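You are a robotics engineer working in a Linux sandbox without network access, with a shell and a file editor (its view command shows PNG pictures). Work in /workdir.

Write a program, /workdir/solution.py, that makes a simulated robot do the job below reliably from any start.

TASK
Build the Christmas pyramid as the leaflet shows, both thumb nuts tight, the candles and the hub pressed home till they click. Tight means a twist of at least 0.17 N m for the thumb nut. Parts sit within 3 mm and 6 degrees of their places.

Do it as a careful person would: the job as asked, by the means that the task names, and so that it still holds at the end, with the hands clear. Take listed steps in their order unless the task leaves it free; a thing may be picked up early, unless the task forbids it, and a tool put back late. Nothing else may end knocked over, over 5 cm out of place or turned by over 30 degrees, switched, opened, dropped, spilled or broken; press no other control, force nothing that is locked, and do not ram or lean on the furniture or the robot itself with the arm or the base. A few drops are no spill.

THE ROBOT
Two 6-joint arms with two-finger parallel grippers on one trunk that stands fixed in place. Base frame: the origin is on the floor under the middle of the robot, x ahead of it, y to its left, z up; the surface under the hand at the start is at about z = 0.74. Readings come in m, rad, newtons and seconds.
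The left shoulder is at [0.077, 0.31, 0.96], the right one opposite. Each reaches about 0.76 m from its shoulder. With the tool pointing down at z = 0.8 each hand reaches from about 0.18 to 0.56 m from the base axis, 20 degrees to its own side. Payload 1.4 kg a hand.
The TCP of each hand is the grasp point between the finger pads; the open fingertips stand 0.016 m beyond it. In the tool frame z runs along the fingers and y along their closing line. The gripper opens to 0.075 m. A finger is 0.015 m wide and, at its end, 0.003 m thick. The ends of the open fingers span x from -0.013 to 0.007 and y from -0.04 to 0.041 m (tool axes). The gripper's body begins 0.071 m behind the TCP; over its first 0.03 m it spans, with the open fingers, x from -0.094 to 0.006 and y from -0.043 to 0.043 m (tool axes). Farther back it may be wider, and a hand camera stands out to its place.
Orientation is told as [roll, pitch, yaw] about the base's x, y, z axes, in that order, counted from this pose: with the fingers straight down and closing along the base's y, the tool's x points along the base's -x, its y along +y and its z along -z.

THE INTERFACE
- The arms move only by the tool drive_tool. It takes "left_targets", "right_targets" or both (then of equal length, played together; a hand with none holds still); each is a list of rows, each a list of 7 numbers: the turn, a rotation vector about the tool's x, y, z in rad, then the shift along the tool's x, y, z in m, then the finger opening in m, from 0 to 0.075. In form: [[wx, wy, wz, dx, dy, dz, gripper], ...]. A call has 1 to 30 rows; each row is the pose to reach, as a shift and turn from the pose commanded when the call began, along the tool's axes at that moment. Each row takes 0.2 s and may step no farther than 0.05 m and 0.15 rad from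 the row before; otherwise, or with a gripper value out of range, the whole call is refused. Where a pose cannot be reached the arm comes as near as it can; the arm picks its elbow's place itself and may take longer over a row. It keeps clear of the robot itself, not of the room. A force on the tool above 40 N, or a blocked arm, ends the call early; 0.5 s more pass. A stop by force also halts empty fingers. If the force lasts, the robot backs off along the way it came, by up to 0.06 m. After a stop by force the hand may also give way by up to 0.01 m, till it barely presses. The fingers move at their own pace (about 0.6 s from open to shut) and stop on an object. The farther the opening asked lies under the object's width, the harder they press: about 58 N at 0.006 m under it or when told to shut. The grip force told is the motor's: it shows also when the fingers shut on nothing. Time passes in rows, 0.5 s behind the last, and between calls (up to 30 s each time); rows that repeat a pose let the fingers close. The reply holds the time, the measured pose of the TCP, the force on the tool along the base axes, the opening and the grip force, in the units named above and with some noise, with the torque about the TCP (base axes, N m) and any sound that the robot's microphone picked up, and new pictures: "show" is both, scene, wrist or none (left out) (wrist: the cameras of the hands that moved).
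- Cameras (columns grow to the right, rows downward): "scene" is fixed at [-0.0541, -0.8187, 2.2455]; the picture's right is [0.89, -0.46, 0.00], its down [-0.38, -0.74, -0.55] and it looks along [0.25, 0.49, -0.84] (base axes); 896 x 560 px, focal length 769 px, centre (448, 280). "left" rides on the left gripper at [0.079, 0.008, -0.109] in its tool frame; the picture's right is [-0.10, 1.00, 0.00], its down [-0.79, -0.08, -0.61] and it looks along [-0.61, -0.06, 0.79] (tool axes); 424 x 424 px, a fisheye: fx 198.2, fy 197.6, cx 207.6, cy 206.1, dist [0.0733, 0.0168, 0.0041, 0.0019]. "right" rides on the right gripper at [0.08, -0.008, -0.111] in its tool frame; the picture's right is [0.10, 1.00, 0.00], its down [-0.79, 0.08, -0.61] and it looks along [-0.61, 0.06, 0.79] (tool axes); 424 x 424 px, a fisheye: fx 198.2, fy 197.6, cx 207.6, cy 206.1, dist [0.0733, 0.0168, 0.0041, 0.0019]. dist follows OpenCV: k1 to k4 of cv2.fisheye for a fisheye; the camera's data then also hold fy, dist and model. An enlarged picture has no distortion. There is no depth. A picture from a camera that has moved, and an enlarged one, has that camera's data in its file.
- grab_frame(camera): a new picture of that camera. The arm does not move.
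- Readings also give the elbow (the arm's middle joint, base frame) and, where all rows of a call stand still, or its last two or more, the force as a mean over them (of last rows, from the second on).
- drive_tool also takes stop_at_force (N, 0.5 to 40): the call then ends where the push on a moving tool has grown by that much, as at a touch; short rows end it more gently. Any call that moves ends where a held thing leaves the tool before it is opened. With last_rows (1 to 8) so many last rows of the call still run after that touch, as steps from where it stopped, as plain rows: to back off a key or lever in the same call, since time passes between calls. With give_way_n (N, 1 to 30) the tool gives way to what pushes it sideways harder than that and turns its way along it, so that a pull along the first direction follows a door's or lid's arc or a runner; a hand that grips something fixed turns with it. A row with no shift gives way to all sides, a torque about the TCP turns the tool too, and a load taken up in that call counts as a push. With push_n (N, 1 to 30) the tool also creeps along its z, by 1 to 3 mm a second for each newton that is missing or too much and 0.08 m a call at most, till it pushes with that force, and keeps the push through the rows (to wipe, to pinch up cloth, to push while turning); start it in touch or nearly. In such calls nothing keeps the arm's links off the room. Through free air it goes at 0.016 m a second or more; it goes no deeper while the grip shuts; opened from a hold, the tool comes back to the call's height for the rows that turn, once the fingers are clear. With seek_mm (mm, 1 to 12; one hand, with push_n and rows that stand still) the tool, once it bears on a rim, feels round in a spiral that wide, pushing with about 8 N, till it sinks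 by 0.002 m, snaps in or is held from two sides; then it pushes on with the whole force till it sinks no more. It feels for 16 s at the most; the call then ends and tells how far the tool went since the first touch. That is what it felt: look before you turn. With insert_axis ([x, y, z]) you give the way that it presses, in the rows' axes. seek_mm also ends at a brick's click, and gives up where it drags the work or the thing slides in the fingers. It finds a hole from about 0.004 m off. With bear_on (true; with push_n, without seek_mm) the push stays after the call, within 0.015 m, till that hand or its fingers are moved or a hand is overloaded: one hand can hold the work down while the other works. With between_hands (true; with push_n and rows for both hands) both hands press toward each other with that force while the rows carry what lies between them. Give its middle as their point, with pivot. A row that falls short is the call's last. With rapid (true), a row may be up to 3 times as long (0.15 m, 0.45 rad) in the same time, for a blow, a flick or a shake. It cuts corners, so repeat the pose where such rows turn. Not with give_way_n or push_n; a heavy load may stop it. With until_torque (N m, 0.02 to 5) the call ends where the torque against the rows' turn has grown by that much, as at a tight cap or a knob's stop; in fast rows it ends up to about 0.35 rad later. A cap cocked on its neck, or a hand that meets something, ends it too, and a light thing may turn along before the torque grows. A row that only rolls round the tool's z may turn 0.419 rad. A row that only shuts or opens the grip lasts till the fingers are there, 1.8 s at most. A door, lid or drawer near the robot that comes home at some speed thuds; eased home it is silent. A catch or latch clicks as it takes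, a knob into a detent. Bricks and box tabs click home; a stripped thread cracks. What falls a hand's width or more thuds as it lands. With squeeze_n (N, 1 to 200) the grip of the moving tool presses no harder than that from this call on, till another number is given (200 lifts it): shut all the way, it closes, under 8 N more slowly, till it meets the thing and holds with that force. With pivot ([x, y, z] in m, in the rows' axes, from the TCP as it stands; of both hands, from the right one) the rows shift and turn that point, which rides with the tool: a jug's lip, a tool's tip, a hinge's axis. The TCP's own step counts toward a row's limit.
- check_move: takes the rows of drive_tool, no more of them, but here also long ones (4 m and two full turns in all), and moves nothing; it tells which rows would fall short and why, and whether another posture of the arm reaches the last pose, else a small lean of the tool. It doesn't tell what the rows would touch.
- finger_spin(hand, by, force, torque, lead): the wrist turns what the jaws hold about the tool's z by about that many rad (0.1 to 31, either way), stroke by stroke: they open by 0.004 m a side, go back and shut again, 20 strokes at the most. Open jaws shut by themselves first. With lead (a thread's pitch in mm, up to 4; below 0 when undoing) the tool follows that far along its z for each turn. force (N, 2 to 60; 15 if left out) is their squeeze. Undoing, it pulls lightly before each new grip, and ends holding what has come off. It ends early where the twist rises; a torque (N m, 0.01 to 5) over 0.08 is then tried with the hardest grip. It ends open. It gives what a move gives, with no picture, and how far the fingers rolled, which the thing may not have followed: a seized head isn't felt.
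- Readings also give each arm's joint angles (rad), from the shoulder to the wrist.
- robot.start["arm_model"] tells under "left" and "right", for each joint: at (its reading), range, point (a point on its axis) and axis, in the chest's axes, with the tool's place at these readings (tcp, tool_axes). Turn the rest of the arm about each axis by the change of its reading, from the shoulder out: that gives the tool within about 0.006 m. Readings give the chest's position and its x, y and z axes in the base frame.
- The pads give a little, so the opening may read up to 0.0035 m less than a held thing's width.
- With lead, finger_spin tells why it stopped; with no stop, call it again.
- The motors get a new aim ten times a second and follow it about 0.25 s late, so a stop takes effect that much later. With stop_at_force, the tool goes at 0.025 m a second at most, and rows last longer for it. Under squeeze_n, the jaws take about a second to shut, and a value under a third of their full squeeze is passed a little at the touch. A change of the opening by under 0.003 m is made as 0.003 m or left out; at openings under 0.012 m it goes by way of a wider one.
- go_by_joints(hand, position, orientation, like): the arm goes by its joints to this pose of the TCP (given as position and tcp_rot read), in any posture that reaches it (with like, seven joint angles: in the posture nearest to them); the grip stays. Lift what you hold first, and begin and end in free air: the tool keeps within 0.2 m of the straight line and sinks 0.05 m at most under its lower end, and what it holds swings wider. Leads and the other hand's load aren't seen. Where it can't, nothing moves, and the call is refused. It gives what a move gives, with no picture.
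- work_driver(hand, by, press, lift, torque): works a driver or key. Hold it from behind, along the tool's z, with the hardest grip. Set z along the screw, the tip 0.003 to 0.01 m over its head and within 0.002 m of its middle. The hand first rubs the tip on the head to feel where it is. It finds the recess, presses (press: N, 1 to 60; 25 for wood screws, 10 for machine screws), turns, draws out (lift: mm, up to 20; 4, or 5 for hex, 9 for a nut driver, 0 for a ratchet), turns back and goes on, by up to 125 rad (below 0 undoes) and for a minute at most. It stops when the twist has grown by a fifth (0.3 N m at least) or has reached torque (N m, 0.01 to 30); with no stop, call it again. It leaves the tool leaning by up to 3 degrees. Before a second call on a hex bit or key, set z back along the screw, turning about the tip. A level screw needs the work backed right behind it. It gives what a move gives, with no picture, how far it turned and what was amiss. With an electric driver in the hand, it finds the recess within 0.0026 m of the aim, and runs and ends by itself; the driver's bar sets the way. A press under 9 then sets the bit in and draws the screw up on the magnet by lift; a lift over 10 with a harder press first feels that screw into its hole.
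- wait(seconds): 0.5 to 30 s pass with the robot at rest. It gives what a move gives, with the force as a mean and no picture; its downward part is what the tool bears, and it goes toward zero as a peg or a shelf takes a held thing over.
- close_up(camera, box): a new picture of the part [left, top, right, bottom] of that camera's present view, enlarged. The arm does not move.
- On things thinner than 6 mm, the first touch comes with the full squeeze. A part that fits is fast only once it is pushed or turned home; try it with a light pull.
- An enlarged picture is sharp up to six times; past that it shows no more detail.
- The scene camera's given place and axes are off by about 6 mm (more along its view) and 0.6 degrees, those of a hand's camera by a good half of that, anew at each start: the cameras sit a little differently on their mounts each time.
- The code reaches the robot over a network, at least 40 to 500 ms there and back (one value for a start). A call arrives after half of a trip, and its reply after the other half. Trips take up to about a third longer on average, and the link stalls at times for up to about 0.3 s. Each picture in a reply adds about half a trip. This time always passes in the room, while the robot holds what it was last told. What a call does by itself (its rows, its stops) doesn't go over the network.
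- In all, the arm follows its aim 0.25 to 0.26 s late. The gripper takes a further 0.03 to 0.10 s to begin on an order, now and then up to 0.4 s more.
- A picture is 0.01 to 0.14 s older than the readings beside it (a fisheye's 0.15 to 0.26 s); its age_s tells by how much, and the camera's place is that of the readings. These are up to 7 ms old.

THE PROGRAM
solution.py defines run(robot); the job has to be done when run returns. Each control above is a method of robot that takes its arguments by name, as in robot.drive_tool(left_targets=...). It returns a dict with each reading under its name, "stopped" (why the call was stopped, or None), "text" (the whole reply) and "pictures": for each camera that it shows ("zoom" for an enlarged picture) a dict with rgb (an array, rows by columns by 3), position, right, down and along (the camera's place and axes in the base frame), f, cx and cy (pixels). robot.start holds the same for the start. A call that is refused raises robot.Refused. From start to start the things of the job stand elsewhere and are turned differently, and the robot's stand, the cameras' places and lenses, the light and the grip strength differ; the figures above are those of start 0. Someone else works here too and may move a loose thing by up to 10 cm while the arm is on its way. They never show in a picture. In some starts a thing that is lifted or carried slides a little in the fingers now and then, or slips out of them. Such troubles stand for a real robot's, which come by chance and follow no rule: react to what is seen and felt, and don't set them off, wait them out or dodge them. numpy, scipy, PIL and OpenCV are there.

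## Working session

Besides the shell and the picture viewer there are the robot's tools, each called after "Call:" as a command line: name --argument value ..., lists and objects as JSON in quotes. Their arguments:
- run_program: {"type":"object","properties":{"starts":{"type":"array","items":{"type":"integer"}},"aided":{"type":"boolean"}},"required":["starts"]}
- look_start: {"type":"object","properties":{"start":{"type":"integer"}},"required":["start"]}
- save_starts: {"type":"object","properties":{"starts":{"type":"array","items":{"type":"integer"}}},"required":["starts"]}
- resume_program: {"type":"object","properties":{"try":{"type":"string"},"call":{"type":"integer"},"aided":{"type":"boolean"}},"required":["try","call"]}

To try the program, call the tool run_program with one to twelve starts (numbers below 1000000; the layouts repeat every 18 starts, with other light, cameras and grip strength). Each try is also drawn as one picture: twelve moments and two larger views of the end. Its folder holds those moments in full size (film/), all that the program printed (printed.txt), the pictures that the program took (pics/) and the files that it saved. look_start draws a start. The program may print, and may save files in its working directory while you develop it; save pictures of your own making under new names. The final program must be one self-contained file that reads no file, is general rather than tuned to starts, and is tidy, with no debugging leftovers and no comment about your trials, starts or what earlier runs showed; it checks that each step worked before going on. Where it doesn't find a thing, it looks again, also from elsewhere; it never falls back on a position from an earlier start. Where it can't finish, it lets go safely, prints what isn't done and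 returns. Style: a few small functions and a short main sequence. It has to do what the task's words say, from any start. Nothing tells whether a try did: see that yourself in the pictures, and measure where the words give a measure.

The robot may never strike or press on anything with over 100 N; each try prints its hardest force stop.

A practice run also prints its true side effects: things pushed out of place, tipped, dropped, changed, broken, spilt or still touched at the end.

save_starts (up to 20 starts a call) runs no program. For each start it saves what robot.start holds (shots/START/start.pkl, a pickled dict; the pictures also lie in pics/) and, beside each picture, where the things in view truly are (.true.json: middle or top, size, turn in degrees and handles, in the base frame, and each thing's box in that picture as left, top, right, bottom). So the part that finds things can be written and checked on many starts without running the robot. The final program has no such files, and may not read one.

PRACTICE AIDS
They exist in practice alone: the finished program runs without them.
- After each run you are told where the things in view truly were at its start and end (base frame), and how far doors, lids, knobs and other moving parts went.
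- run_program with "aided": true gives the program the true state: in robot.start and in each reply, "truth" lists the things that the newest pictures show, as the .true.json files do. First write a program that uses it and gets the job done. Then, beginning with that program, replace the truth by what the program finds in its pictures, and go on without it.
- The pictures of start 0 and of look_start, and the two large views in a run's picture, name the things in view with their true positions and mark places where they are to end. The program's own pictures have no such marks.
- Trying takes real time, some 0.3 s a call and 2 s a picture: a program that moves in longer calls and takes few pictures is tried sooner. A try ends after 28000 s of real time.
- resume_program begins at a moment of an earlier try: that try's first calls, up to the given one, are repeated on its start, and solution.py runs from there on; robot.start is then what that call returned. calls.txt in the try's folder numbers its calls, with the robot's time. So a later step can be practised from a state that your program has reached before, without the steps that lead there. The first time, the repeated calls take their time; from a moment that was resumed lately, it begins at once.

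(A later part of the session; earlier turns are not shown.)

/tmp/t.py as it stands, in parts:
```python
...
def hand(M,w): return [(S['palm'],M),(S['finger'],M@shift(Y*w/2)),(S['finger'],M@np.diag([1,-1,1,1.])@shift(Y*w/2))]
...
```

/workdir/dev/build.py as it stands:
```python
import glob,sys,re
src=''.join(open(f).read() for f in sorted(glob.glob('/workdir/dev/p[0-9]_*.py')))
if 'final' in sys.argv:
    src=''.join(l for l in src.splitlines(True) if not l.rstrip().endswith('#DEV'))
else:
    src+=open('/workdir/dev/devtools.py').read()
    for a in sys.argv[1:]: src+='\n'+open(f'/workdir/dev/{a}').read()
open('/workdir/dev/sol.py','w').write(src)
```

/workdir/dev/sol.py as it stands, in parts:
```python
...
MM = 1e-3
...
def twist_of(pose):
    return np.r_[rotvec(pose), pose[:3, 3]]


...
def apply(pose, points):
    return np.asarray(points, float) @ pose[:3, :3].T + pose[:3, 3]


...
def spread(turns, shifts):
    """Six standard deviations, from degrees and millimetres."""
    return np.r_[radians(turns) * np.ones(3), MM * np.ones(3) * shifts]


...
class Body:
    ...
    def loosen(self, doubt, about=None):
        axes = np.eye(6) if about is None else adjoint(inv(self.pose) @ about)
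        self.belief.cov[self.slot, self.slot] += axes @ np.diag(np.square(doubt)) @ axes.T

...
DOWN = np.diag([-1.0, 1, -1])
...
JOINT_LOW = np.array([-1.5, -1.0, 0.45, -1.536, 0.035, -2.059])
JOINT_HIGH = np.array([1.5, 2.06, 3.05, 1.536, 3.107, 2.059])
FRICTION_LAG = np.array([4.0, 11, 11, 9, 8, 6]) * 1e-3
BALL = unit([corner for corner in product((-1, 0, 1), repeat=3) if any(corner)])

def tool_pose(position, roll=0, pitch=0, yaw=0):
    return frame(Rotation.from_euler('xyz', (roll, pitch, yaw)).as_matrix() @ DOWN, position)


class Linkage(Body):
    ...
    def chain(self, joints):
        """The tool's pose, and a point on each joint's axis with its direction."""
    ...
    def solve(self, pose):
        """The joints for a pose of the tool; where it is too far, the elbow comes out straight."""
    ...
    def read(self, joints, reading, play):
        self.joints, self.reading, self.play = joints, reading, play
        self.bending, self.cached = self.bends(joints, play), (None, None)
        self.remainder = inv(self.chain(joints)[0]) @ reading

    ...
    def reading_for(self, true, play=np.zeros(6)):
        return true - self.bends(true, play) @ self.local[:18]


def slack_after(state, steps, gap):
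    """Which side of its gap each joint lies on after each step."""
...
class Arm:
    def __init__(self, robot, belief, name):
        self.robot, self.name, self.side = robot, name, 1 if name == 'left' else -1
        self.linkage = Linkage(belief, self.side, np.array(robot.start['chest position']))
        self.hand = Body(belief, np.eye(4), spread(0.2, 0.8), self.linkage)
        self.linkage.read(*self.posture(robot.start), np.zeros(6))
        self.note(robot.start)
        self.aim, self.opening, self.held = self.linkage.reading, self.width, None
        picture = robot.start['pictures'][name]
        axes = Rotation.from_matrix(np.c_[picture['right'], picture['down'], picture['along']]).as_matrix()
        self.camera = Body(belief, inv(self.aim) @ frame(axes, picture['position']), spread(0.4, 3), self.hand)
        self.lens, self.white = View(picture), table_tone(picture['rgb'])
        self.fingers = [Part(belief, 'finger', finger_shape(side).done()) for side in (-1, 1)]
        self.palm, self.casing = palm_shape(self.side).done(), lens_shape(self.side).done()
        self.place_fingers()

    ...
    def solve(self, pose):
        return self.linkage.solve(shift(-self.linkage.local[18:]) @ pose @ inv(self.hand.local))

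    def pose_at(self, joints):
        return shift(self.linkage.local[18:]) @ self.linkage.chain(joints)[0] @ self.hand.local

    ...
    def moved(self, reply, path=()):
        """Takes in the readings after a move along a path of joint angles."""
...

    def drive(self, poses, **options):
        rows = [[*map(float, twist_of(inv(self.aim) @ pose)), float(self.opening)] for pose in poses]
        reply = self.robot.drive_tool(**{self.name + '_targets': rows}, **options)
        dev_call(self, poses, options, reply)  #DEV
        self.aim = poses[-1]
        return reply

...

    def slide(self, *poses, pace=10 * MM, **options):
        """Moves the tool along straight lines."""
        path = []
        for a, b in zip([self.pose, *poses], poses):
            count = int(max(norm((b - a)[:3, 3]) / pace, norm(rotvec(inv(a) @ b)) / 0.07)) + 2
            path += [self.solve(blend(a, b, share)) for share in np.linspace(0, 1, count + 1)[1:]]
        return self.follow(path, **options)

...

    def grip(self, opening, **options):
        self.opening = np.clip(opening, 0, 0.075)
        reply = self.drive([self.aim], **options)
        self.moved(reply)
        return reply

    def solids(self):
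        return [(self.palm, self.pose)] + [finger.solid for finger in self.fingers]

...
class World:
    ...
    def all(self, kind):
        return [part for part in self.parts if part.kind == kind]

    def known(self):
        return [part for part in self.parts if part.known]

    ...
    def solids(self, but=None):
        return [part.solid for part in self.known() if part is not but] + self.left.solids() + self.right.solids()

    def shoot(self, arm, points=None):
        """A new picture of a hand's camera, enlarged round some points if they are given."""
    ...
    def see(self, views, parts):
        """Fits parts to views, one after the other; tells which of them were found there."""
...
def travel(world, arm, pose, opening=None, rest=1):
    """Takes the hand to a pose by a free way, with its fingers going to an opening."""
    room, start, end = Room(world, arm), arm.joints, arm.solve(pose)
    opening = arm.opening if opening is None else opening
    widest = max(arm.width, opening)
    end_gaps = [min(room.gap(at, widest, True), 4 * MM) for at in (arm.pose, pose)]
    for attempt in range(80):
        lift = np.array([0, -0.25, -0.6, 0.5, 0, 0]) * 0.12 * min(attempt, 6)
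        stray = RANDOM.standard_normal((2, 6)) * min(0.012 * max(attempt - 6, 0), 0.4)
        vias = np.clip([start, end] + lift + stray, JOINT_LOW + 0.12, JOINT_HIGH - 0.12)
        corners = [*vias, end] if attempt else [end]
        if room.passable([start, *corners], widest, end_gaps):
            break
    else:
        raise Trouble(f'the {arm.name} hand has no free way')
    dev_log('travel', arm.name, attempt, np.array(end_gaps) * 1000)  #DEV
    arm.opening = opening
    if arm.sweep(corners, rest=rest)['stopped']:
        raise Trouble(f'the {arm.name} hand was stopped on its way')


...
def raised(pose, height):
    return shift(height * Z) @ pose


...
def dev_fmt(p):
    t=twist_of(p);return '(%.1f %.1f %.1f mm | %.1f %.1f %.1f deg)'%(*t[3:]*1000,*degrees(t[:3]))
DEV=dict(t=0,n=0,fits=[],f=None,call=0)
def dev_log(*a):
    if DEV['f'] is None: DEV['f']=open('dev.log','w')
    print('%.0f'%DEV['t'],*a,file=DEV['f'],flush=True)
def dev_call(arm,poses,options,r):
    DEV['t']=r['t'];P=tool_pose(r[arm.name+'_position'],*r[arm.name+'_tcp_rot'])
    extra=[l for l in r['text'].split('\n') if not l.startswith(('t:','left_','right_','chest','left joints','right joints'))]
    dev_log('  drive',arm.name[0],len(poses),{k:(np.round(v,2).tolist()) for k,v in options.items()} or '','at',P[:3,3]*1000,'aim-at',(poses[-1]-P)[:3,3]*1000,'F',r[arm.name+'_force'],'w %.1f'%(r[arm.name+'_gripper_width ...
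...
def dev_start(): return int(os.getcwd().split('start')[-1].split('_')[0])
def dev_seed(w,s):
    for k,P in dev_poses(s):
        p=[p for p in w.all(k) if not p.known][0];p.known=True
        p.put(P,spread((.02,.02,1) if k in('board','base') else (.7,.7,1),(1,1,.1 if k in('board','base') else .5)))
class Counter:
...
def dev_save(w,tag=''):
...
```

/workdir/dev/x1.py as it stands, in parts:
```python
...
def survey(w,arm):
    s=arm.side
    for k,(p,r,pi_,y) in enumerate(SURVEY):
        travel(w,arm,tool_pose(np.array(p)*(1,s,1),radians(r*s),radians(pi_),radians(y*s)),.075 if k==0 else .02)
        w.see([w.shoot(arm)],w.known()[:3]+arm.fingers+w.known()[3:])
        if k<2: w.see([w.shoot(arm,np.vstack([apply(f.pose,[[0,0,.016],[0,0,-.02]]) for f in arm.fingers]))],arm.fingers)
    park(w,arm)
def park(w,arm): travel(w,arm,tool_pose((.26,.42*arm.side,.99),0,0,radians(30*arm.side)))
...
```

View /tmp/m.png

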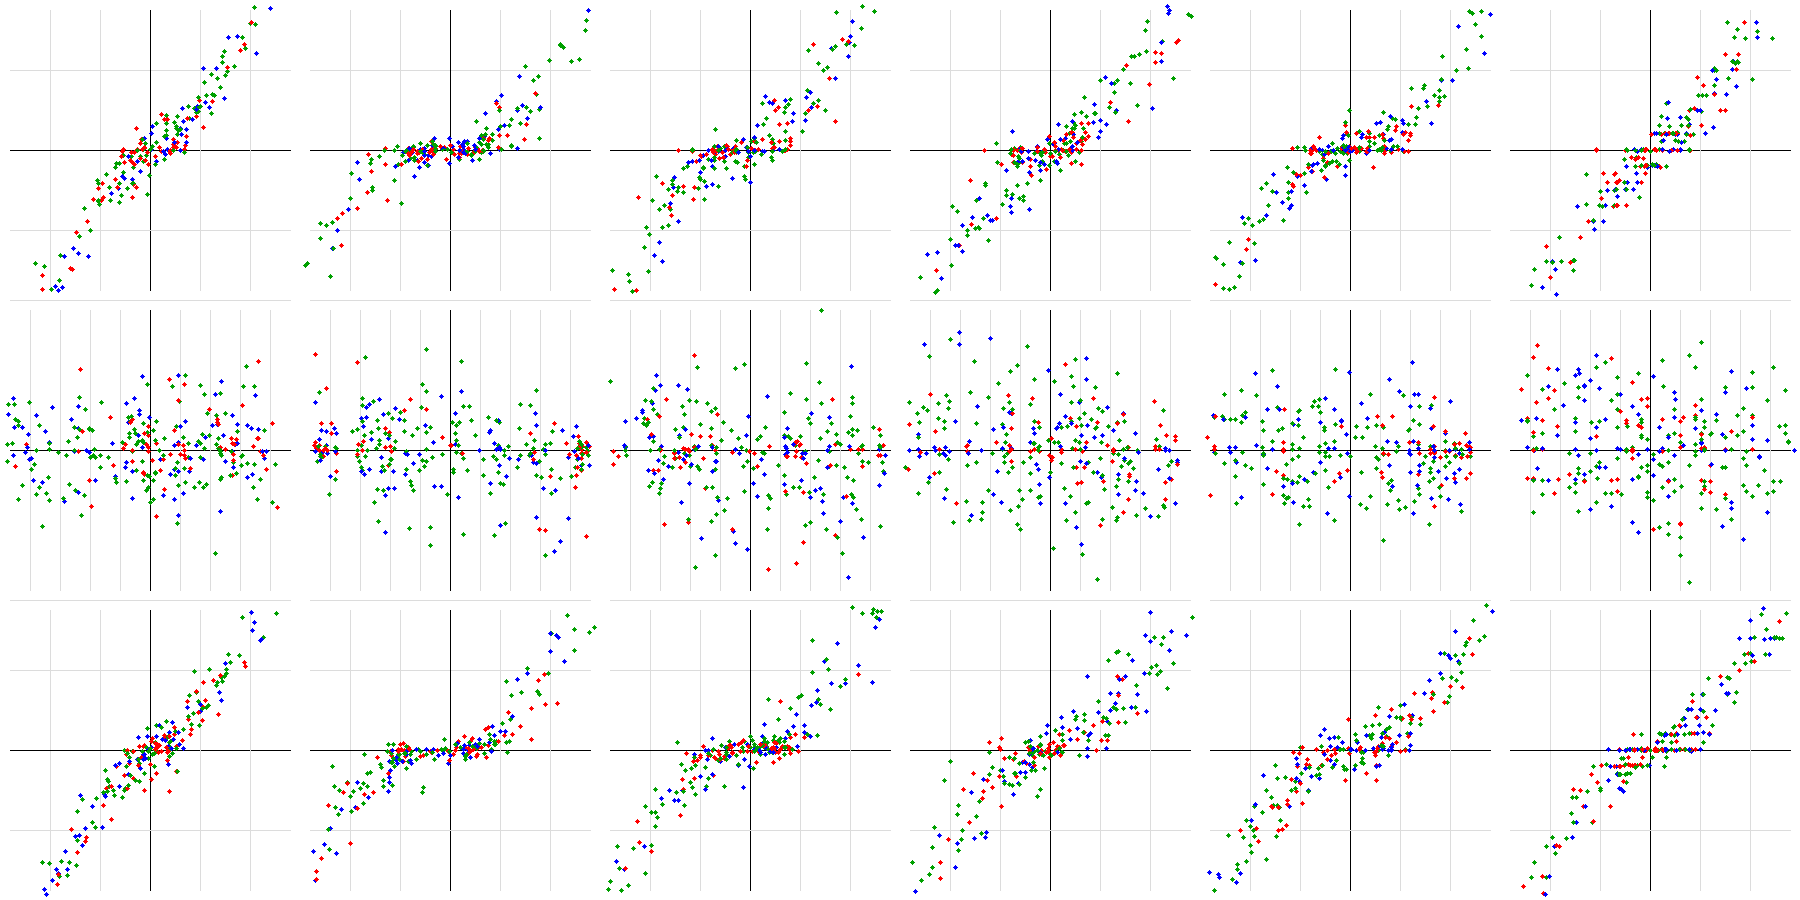

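```bash
cd /workdir/dev
python3 - <<'E'
s=open('p6_arm.py').read()
s=s.replace("FRICTION_LAG = np.array([4.0, 11, 11, 9, 8, 6]) * 1e-3\n","STIFFNESS = np.array([80.0, 80, 80, 10, 10, 10])\n")
s=s.replace("self.aim, self.opening, self.held = self.linkage.reading, self.width, None\n","""self.aim, self.sure, self.opening, self.held = self.linkage.reading, False, self.width, None
        self.lag, self.droop = np.array([4.4, 12, 9, 9, 10, 7]) * 1e-3, np.array([0, -2, 0, 0, 0, 0]) * 1e-3
""")
a=s.index("    def drive(self");b=s.index("    def slide(self")
s=s[:a]+'''    def drive(self, aims, path=(), **options):
        """Tells the arm some joint angles, one for each row."""
        poses = [self.linkage.chain(joints)[0] for joints in np.clip(aims, JOINT_LOW, JOINT_HIGH)]
        for start in range(0, len(poses), 30):
            rows = [[*map(float, twist_of(inv(self.aim) @ pose)), float(self.opening)] for pose in poses[start:][:30]]
            reply = self.robot.drive_tool(**{self.name + '_targets': rows}, **options)
            self.aim = poses[start:][:30][-1]
            dev_call(self, poses, options, reply)  #DEV
            if reply['stopped']:
                return self.interrupted(reply)
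        self.moved(reply, path)
        return reply

    def interrupted(self, reply):
        self.moved(reply)
        self.hand.loosen(spread(0.3, 1))
        self.aim, self.sure = self.linkage.reading, False
        return reply

    def pin_aim(self):
        """Rows count from the pose last told, so after a stop that pose is told anew."""
        angles = Rotation.from_matrix(self.aim[:3, :3] @ DOWN).as_euler('xyz')
        reply = self.robot.go_by_joints(hand=self.name, position=self.aim[:3, 3].tolist(), orientation=angles.tolist())
        dev_call(self, [self.aim], dict(pin=1), reply)  #DEV
        self.moved(reply)
        self.sure = not reply['stopped']

    @property
    def lead(self):
        return self.linkage.solve(self.aim) - self.motors

    def follow(self, path, rest=0, free=True, **options):
        """Drives along true joint angles, leading each motor by the lag of its friction, which it learns."""
        steps = np.diff([self.joints, *path], axis=0)
        plays = slack_after(self.linkage.play, steps, 0.003)
        motors = np.array([self.linkage.reading_for(*state) for state in zip(path, plays)])
        sides = slack_after(np.clip((self.lead - self.droop) / self.lag, -1, 1), steps, 0.0015)
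        aims = motors + self.droop + sides * self.lag
        reply = self.drive([*aims, *aims[-1:].repeat(rest, 0)], motors[:-2], **options)
        miss = self.lead - self.droop - sides[-1] * self.lag
        dev_log('     miss', (miss * 1000).round(0), sides[-1].round(1), (self.pose - self.pose_at(path[-1]))[:3, 3] * 1000)  #DEV
        if free and self.sure:
            telling = (np.abs(slack_after(np.zeros(6), steps, 0.012)[-1]) == 1) * np.clip(miss, -0.008, 0.008)
            self.lag = np.maximum(self.lag + 0.1 * telling * sides[-1], 0.002)
            self.droop = self.droop + 0.1 * telling
        return reply

    def press(self, force, at):
        """Pushes straight down with a point of the tool, then eases off again."""
        _, places, axes = self.linkage.chain(self.joints)
        torques = np.cross(axes, at - places) @ (-force * Z)
        lead = torques / STIFFNESS + self.lag * np.clip(torques / STIFFNESS / self.lag, -1, 1)
        rise = np.linspace(0, 1, int(np.abs(lead).max() / 0.035) + 3)[1:]
        return self.drive(self.motors + self.droop + np.outer([*rise, 1, 1, *rise[-2::-1], 0, 0], lead))

'''+s[b:]
a=s.index("    def grip(self");b=s.index("    def solids(self)")
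s=s[:a]+'''    def grip(self, opening, **options):
        self.opening = np.clip(opening, 0, 0.075)
        return self.drive([self.motors + self.droop], **options)

'''+s[b:]
open('p6_arm.py','w').write(s)
s=open('p7_world.py').read()
s=s.replace('''    room, start, end = Room''','''    if not arm.sure:
        arm.pin_aim()
    room, start, end = Room''')
open('p7_world.py','w').write(s)
E
cat > x3.py <<'E'
exec(open('/workdir/dev/x1.py').read().split('def run')[0])
def run(robot):
    w=World(Counter(robot));dev_seed(w,dev_start())
    park(w,w.right);survey(w,w.left);survey(w,w.right);dev_save(w,'surveyed')
    arm=w.left;B=w.all('board')[0].pose
    for pitch,yaw in((0,0),(0,80),(-25,0)):
        P=tool_pose(apply(B,(-.07,.07,.036)),0,radians(pitch),radians(yaw))
        travel(w,arm,raised(P,.02),0.0);arm.slide(P,rest=1);arm.slide(raised(P,-.007),free=False,pace=2*MM)
        q0=arm.motors;P0=arm.pose
        for f in(5,10,20):
            _,places,axes=arm.linkage.chain(arm.joints);tq=np.cross(axes,apply(arm.pose,.016*Z)-places)@(-f*Z)
            lead=tq/STIFFNESS+arm.lag*np.clip(tq/STIFFNESS/arm.lag,-1,1);a0=arm.linkage.solve(arm.aim)
            r=arm.drive([*np.linspace(a0,q0+lead,6)[1:],q0+lead,q0+lead]);dev_log('PRESS',f,lead*1000,'dq',(arm.motors-q0)*1000,dev_fmt(inv(P0)@arm.pose),r['left_wrist_torque'])
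            w.see([w.shoot(arm)],w.known()[:3]);dev_log('   seen',dev_fmt(inv(P0)@arm.pose))
        arm.drive(np.linspace(arm.linkage.solve(arm.aim),q0,8)[1:])
        if pitch==0:
            r=arm.drive([q0]*15,push_n=20);dev_log('PUSH',dev_fmt(inv(P0)@arm.pose));r=w.robot.wait(seconds=.5);dev_log(r['left_force']);arm.interrupted(r)
            try: arm.pin_aim()
            except robot.Refused as e: dev_log('refused',e)
            dev_log('PINNED',dev_fmt(inv(P0)@arm.pose))
        arm.slide(raised(P,.03),free=False)
    park(w,arm)
E
python3 build.py x3.py && cp sol.py ../solution.py
```

```text
(no output)
```

Call:
run_program --starts '[10]'

```text
start 10: the program ran to its end; ended at 119 s after 69 calls; force stops 0; side effects: none; picture: runs/013_start10/film.png
truly, at the start (base frame, m): pyramid base middle [0.403, 0.032, 0.802], turned -3.0 degrees; turntable middle [0.531, 0.304, 0.813], turned -92.0 degrees; column middle [0.49, 0.2, 0.789], turned -92.0 degrees; column middle [0.556, 0.199, 0.789], turned -92.0 degrees; cross bar middle [0.332, 0.231, 0.761], turned -108.0 degrees; vane middle [0.355, -0.153, 0.762], turned -90.0 degrees; vane middle [0.364, -0.275, 0.762], turned -89.0 degrees; vane middle [0.43, -0.171, 0.762], turned -89.0 degrees; vane middle [0.432, -0.273, 0.762], turned -89.0 degrees; vane middle [0.497, -0.169, 0.762], turned -89.0 degrees; vane middle [0.5, -0.271, 0.762], turned -89.0 degrees; thumb nut middle [0.587, -0.117, 0.768], turned -67.0 degrees; battery candle middle [0.421, 0.302, 0.776], turned -92.0 degrees; thumb nut middle [0.596, -0.17, 0.768], turned -53.0 degrees; battery candle middle [0.419, 0.222, 0.776], turned -92.0 degrees; vane hub middle [0.574, -0.313, 0.781], turned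 -144.0 degrees
truly, at the end (base frame, m): pyramid base middle [0.403, 0.032, 0.802], turned -3.0 degrees; turntable middle [0.531, 0.304, 0.813], turned -92.0 degrees; column middle [0.491, 0.2, 0.789], turned -92.0 degrees; column middle [0.557, 0.198, 0.789], turned -92.0 degrees; cross bar middle [0.332, 0.231, 0.761], turned -108.0 degrees; vane middle [0.355, -0.153, 0.762], turned -90.0 degrees; vane middle [0.364, -0.275, 0.762], turned -89.0 degrees; vane middle [0.43, -0.171, 0.762], turned -89.0 degrees; vane middle [0.432, -0.273, 0.762], turned -89.0 degrees; vane middle [0.497, -0.169, 0.762], turned -89.0 degrees; vane middle [0.5, -0.271, 0.762], turned -89.0 degrees; thumb nut middle [0.587, -0.117, 0.768], turned -67.0 degrees; battery candle middle [0.421, 0.302, 0.776], turned -92.0 degrees; thumb nut middle [0.596, -0.17, 0.768], turned -53.0 degrees; battery candle middle [0.419, 0.222, 0.776], turned -92.0 degrees; vane hub middle [0.574, -0.313, 0.781], turned -144.0 degrees
```

```bash
cd /workdir/runs; grep miss 013_start10/dev.log | head -12| sed 's/\[ */[/g; s/  */ /g'; sed -n '/SAVED/,$p' 013_start10/dev.log | grep -v 'see v\|travel\|miss' | sed 's/\[ */[/g; s/  */ /g' | cut -c1-200
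```

```text
4 miss [-3. 2. -3. 3. 0. -1.] [-1. -1. 1. 1. 1. -1.] [0.36 0.56 -0.3 ]
8 miss [4. 4. -5. -0. 1. 6.] [-1. -1. 1. -1. 1. -1.] [-1.37 1.63 -0.48]
12 miss [-2. -3. 1. -1. 4. 2.] [1. 1. -1. 1. -1. -1.] [-0.27 -1.04 -0.64]
16 miss [-5. 3. -1. -6. -9. -5.] [1. 1. -1. -1. 1. 1.] [-2.04 0.38 0.52]
19 miss [-1. -4. 6. 3. 3. -0.] [-1. 1. -1. -1. 1. -1.] [1.57 -1.59 0.15]
24 miss [-2. 5. -5. 3. -1. -1.] [-1. -1. 1. 1. -1. 1.] [-0.75 -0.63 0.17]
26 miss [6. 2. -4. -1. 1. 2.] [-1. -1. 1. 1. 1. -1.] [-2.02 0.41 -0.48]
29 miss [5. 8. -0. -3. 2. 6.] [1. -1. 1. -1. 1. 1.] [-0.95 -1.54 2.11]
34 miss [2. -1. 2. -2. 5. 1.] [1. 1. -1. 1. -1. -1.] [-0.15 0.24 -0.06]
38 miss [-0. 4. -4. -2. 6. 2.] [1. 1. -1. -1. -1. 1.] [-1.78 -0.05 0.25]
41 miss [-1. 3. 2. 1. -3. -0.] [-1. 1. -1. -1. 1. -1.] [0.49 0.23 1.8 ]
46 miss [-0. 1. -1. -4. -2. -3.] [-1. -1. 1. 1. -1. 1.] [-1.14 -0.04 0.04]
49 SAVED call 29 surveyed
52 drive l 12 at [382. 333.7 794. ] aim-at [0.08 -0.65 -5.14] F [-0.4, 0.0, 2.5] w 0.0 38.5 
54 drive l 5 at [384.8 331.5 775. ] aim-at [-2.6 -1.72 -6.29] F [-1.0, 0.2, 1.4] w 0.0 38.6 
56 drive l 6 at [385.1 333.5 770.9] aim-at [-3.77 -0.9 -9.61] F [-3.8, -0.2, 4.6] w 0.0 38.6 
58 drive l 7 at [385.1 333.4 770.8] aim-at [-5.96 -1.26 -12.84] F [0.8, -1.1, 7.9] w 0.0 38.6 
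58 PRESS 5 [0. 31.08 16.27 -27.76 -5.07 0.01] dq [0.27 0.23 0.12 -0.34 0.01 0.27] (0.0 -0.0 0.1 mm | 0.0 0.0 -0.0 deg) [0.03, 0.18, 0.04]
58 seen (-1.1 -0.4 -1.5 mm | -0.0 0.2 0.1 deg)
60 drive l 7 at [384.6 332.8 770.1] aim-at [-9.28 -1.73 -19.98] F [1.9, -0.6, 12.4] w 0.0 38.6 
60 PRESS 10 [0. 50.27 26.14 -45.09 -9.54 0.03] dq [1.8 1.57 1.66 -1.69 0.07 1.8 ] (-0.5 -0.6 -0.8 mm | -0.0 0.3 0.0 deg) [0.03, 0.15, 0.02]
60 seen (-0.9 -0.5 -1.4 mm | 0.0 0.3 0.0 deg)
63 drive l 7 at [384.4 332.3 768.9] aim-at [-16.82 -3.47 -34.09] F [-0.7, 0.3, 21.0] w 0.0 38.5 
63 PRESS 20 [0. 88.47 45.55 -81.08 -19.02 0.04] dq [2.9 4.24 3.25 -5.45 -0.92 0.89] (-0.7 -0.7 -0.2 mm | 0.1 0.3 0.1 deg) [0.02, 0.16, 0.04]
63 seen (-1.1 -0.5 -1.0 mm | 0.1 0.3 0.1 deg)
65 drive l 7 at [384.7 333.4 771.8] aim-at [0.4 0.1 -0.9] F [-2.3, -0.8, 0.5] w 0.0 38.4 
69 drive l 15 {'push_n': 20} at [385.2 333.4 768.6] aim-at [-0.1 0.1 2.3] F [-3.6, 0.2, 21.4] w 0.0 38.2 
69 PUSH (-1.9 -0.2 -0.6 mm | 0.0 0.8 0.0 deg)
69 [-4.8, -0.9, 21.3]
71 drive l 1 {'pin': 1} at [384.9 333.6 771.7] aim-at [0.3 -0.2 -3.1] F [0.6, -0.2, 1.6] w 0.0 39.0 
71 PINNED (-1.3 -0.2 -3.1 mm | 0.0 0.9 0.1 deg)
72 drive l 4 at [382.2 334.5 801. ] aim-at [2.83 0.96 5.17] F [1.9, 0.6, -2.2] w 0.0 37.9 
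77 drive l 17 at [384.2 337.9 789.2] aim-at [1.4 2.11 3.72] F [2.5, -0.4, -1.3] w 0.0 39.0 
78 drive l 4 at [382. 337.9 771.2] aim-at [-1.17 -2.26 -4.22] F [1.5, -0.1, 3.2] w 0.0 38.9 
80 drive l 5 at [383.2 336. 770.8] aim-at [3.1 -2.37 -8.68] F [-3.8, -0.1, 5.8] w 0.0 38.3 
82 drive l 7 at [382.4 337.3 770.5] aim-at [-10.86 1.24 -13.14] F [1.7, 0.3, 7.8] w 0.0 38.9 
82 PRESS 5 [0. 31.93 16.82 -10.63 30.33 -0.11] dq [-1.24 0.72 -0.71 2.43 5.99 -2.78] (-0.3 0.7 0.1 mm | -0.2 -0.1 0.2 deg) [0.04, 0.11, -0.05]
82 seen (0.4 -0.8 0.4 mm | -0.0 -0.0 0.3 deg)
84 drive l 7 at [382. 337.8 770. ] aim-at [-17.66 2.68 -20.48] F [1.4, 1.3, 11.7] w 0.0 38.4 
84 PRESS 10 [0. 50.79 27.56 -18.68 51.15 -0.04] dq [-2.58 0.73 1.85 -0.72 6.83 -3.09] (0.3 -0.4 0.8 mm | -0.0 -0.1 0.3 deg) [-0.03, 0.12, -0.02]
84 seen (0.2 -0.7 0.8 mm | 0.0 -0.1 0.3 deg)
87 drive l 7 at [381.3 337.7 768.4] aim-at [-33.44 6.05 -33.46] F [1.7, 0.9, 20.4] w 0.0 38.8 
87 PRESS 20 [0. 88.43 48.94 -28.14 91.79 -0.16] dq [-1.61 5.12 2.88 -3.02 9.15 -2.12] (0.0 -0.2 1.9 mm | -0.1 -0.2 0.2 deg) [-0.05, 0.19, -0.01]
87 seen (-0.1 -0.5 1.4 mm | 0.0 -0.2 0.2 deg)
89 drive l 7 at [382.4 336.4 771.5] aim-at [0.8 -0.4 -0.7] F [-2.6, -0.5, -0.4] w 0.0 39.2 
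93 drive l 15 {'push_n': 20} at [383.1 336.4 768.7] aim-at [0.1 -0.4 2.1] F [-7.4, 0.9, 22.5] w 0.0 38.6 
93 PUSH (0.9 -1.9 1.3 mm | 0.0 0.5 0.5 deg)
93 [-7.5, 0.7, 21.0]
95 drive l 1 {'pin': 1} at [383. 337.2 771.2] aim-at [0.1 -0.8 -2.5] F [0.8, 0.3, 1.0] w 0.0 39.0 
95 PINNED (0.9 -1.3 -0.4 mm | -0.1 0.7 0.5 deg)
97 drive l 5 at [381. 337.9 799.8] aim-at [4.9 0.54 7.4 ] F [-1.2, -0.7, -2.9] w 0.0 38.4 
101 drive l 18 at [384.1 333.8 795.3] aim-at [1.65 -2.49 3.89] F [4.3, 0.2, -1.1] w 0.0 38.4 
103 drive l 4 at [382.2 333.5 776.2] aim-at [-2.78 -1.8 -5.93] F [-0.6, 0.3, 6.7] w 0.0 38.7 
105 drive l 6 at [382.1 333.5 775.6] aim-at [-3.41 -0.67 -12.64] F [-3.0, 1.1, 13.2] w 0.0 38.5 
107 drive l 7 at [381.2 334.5 775.4] aim-at [-25.56 -3.32 -16.32] F [0.6, 0.1, 10.5] w 0.0 38.4 
107 PRESS 5 [0. 33.1 21.22 45.4 3.39 0.46] dq [-3.09 -0.27 0.39 2.88 -0.1 -2.48] (0.7 0.1 -0.2 mm | 0.0 0.2 0.1 deg) [-0.03, 0.14, 0.02]
107 seen (0.1 0.2 -0.6 mm | -0.1 0.2 0.0 deg)
109 drive l 7 at [380.4 334. 774.5] aim-at [-43.77 -4.41 -24.36] F [0.4, 0.1, 13.1] w 0.0 38.2 
109 PRESS 10 [0. 52.36 35.39 81.4 6.4 1.09] dq [-1.12 1.67 2.19 1.61 1.6 -1.19] (0.8 0.2 -0.4 mm | -0.1 0.2 0.0 deg) [-0.02, 0.06, -0.02]
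109 seen (0.3 0.2 -0.6 mm | -0.1 0.1 0.0 deg)
112 drive l 7 at [376.2 334.4 772.2] aim-at [-78.53 -8. -35.97] F [1.1, -0.4, 20.1] w 0.0 38.2 
112 PRESS 20 [0. 90.9 63.65 153.8 12.89 2.11] dq [-3.64 4.87 5.95 9.65 1.76 -1.84] (3.8 -0.1 -0.6 mm | -0.0 0.8 -0.0 deg) [0.0, -0.07, -0.02]
112 seen (0.6 0.2 -0.9 mm | -0.1 0.4 -0.0 deg)
114 drive l 7 at [382.2 334.2 776.4] aim-at [-0.1 -0.7 -0.8] F [-0.4, -0.1, 3.2] w 0.0 39.0 
116 drive l 4 at [382.5 334.2 804.3] aim-at [3.72 -1.52 6.28] F [3.4, -0.4, -3.7] w 0.0 38.4 
119 drive l 12 at [260.1 423.5 986.9] aim-at [-1.62 3.05 4.41] F [0.2, 0.2, -1.8] w 0.0 38.9 
```

```bash
cd /workdir; ls; ls dev; wc -l dev/p*.py
```

```text
dev
mont.py
pics
runs
shots
solution.py
start0
__pycache__
build.py
devtools.py
dims.py
kin.py
meas.py
old_vision.py
p1_maths.py
p2_shapes.py
p3_parts.py
p4_filter.py
p5_vision.py
p6_arm.py
p7_world.py
p9_work.py
pshapes.py
sol.py
x1.py
x2.py
x3.py
   91 dev/p1_maths.py
  115 dev/p2_shapes.py
   88 dev/p3_parts.py
   96 dev/p4_filter.py
  185 dev/p5_vision.py
  257 dev/p6_arm.py
  114 dev/p7_world.py
   94 dev/p9_work.py
   43 dev/pshapes.py
 1083 total
```

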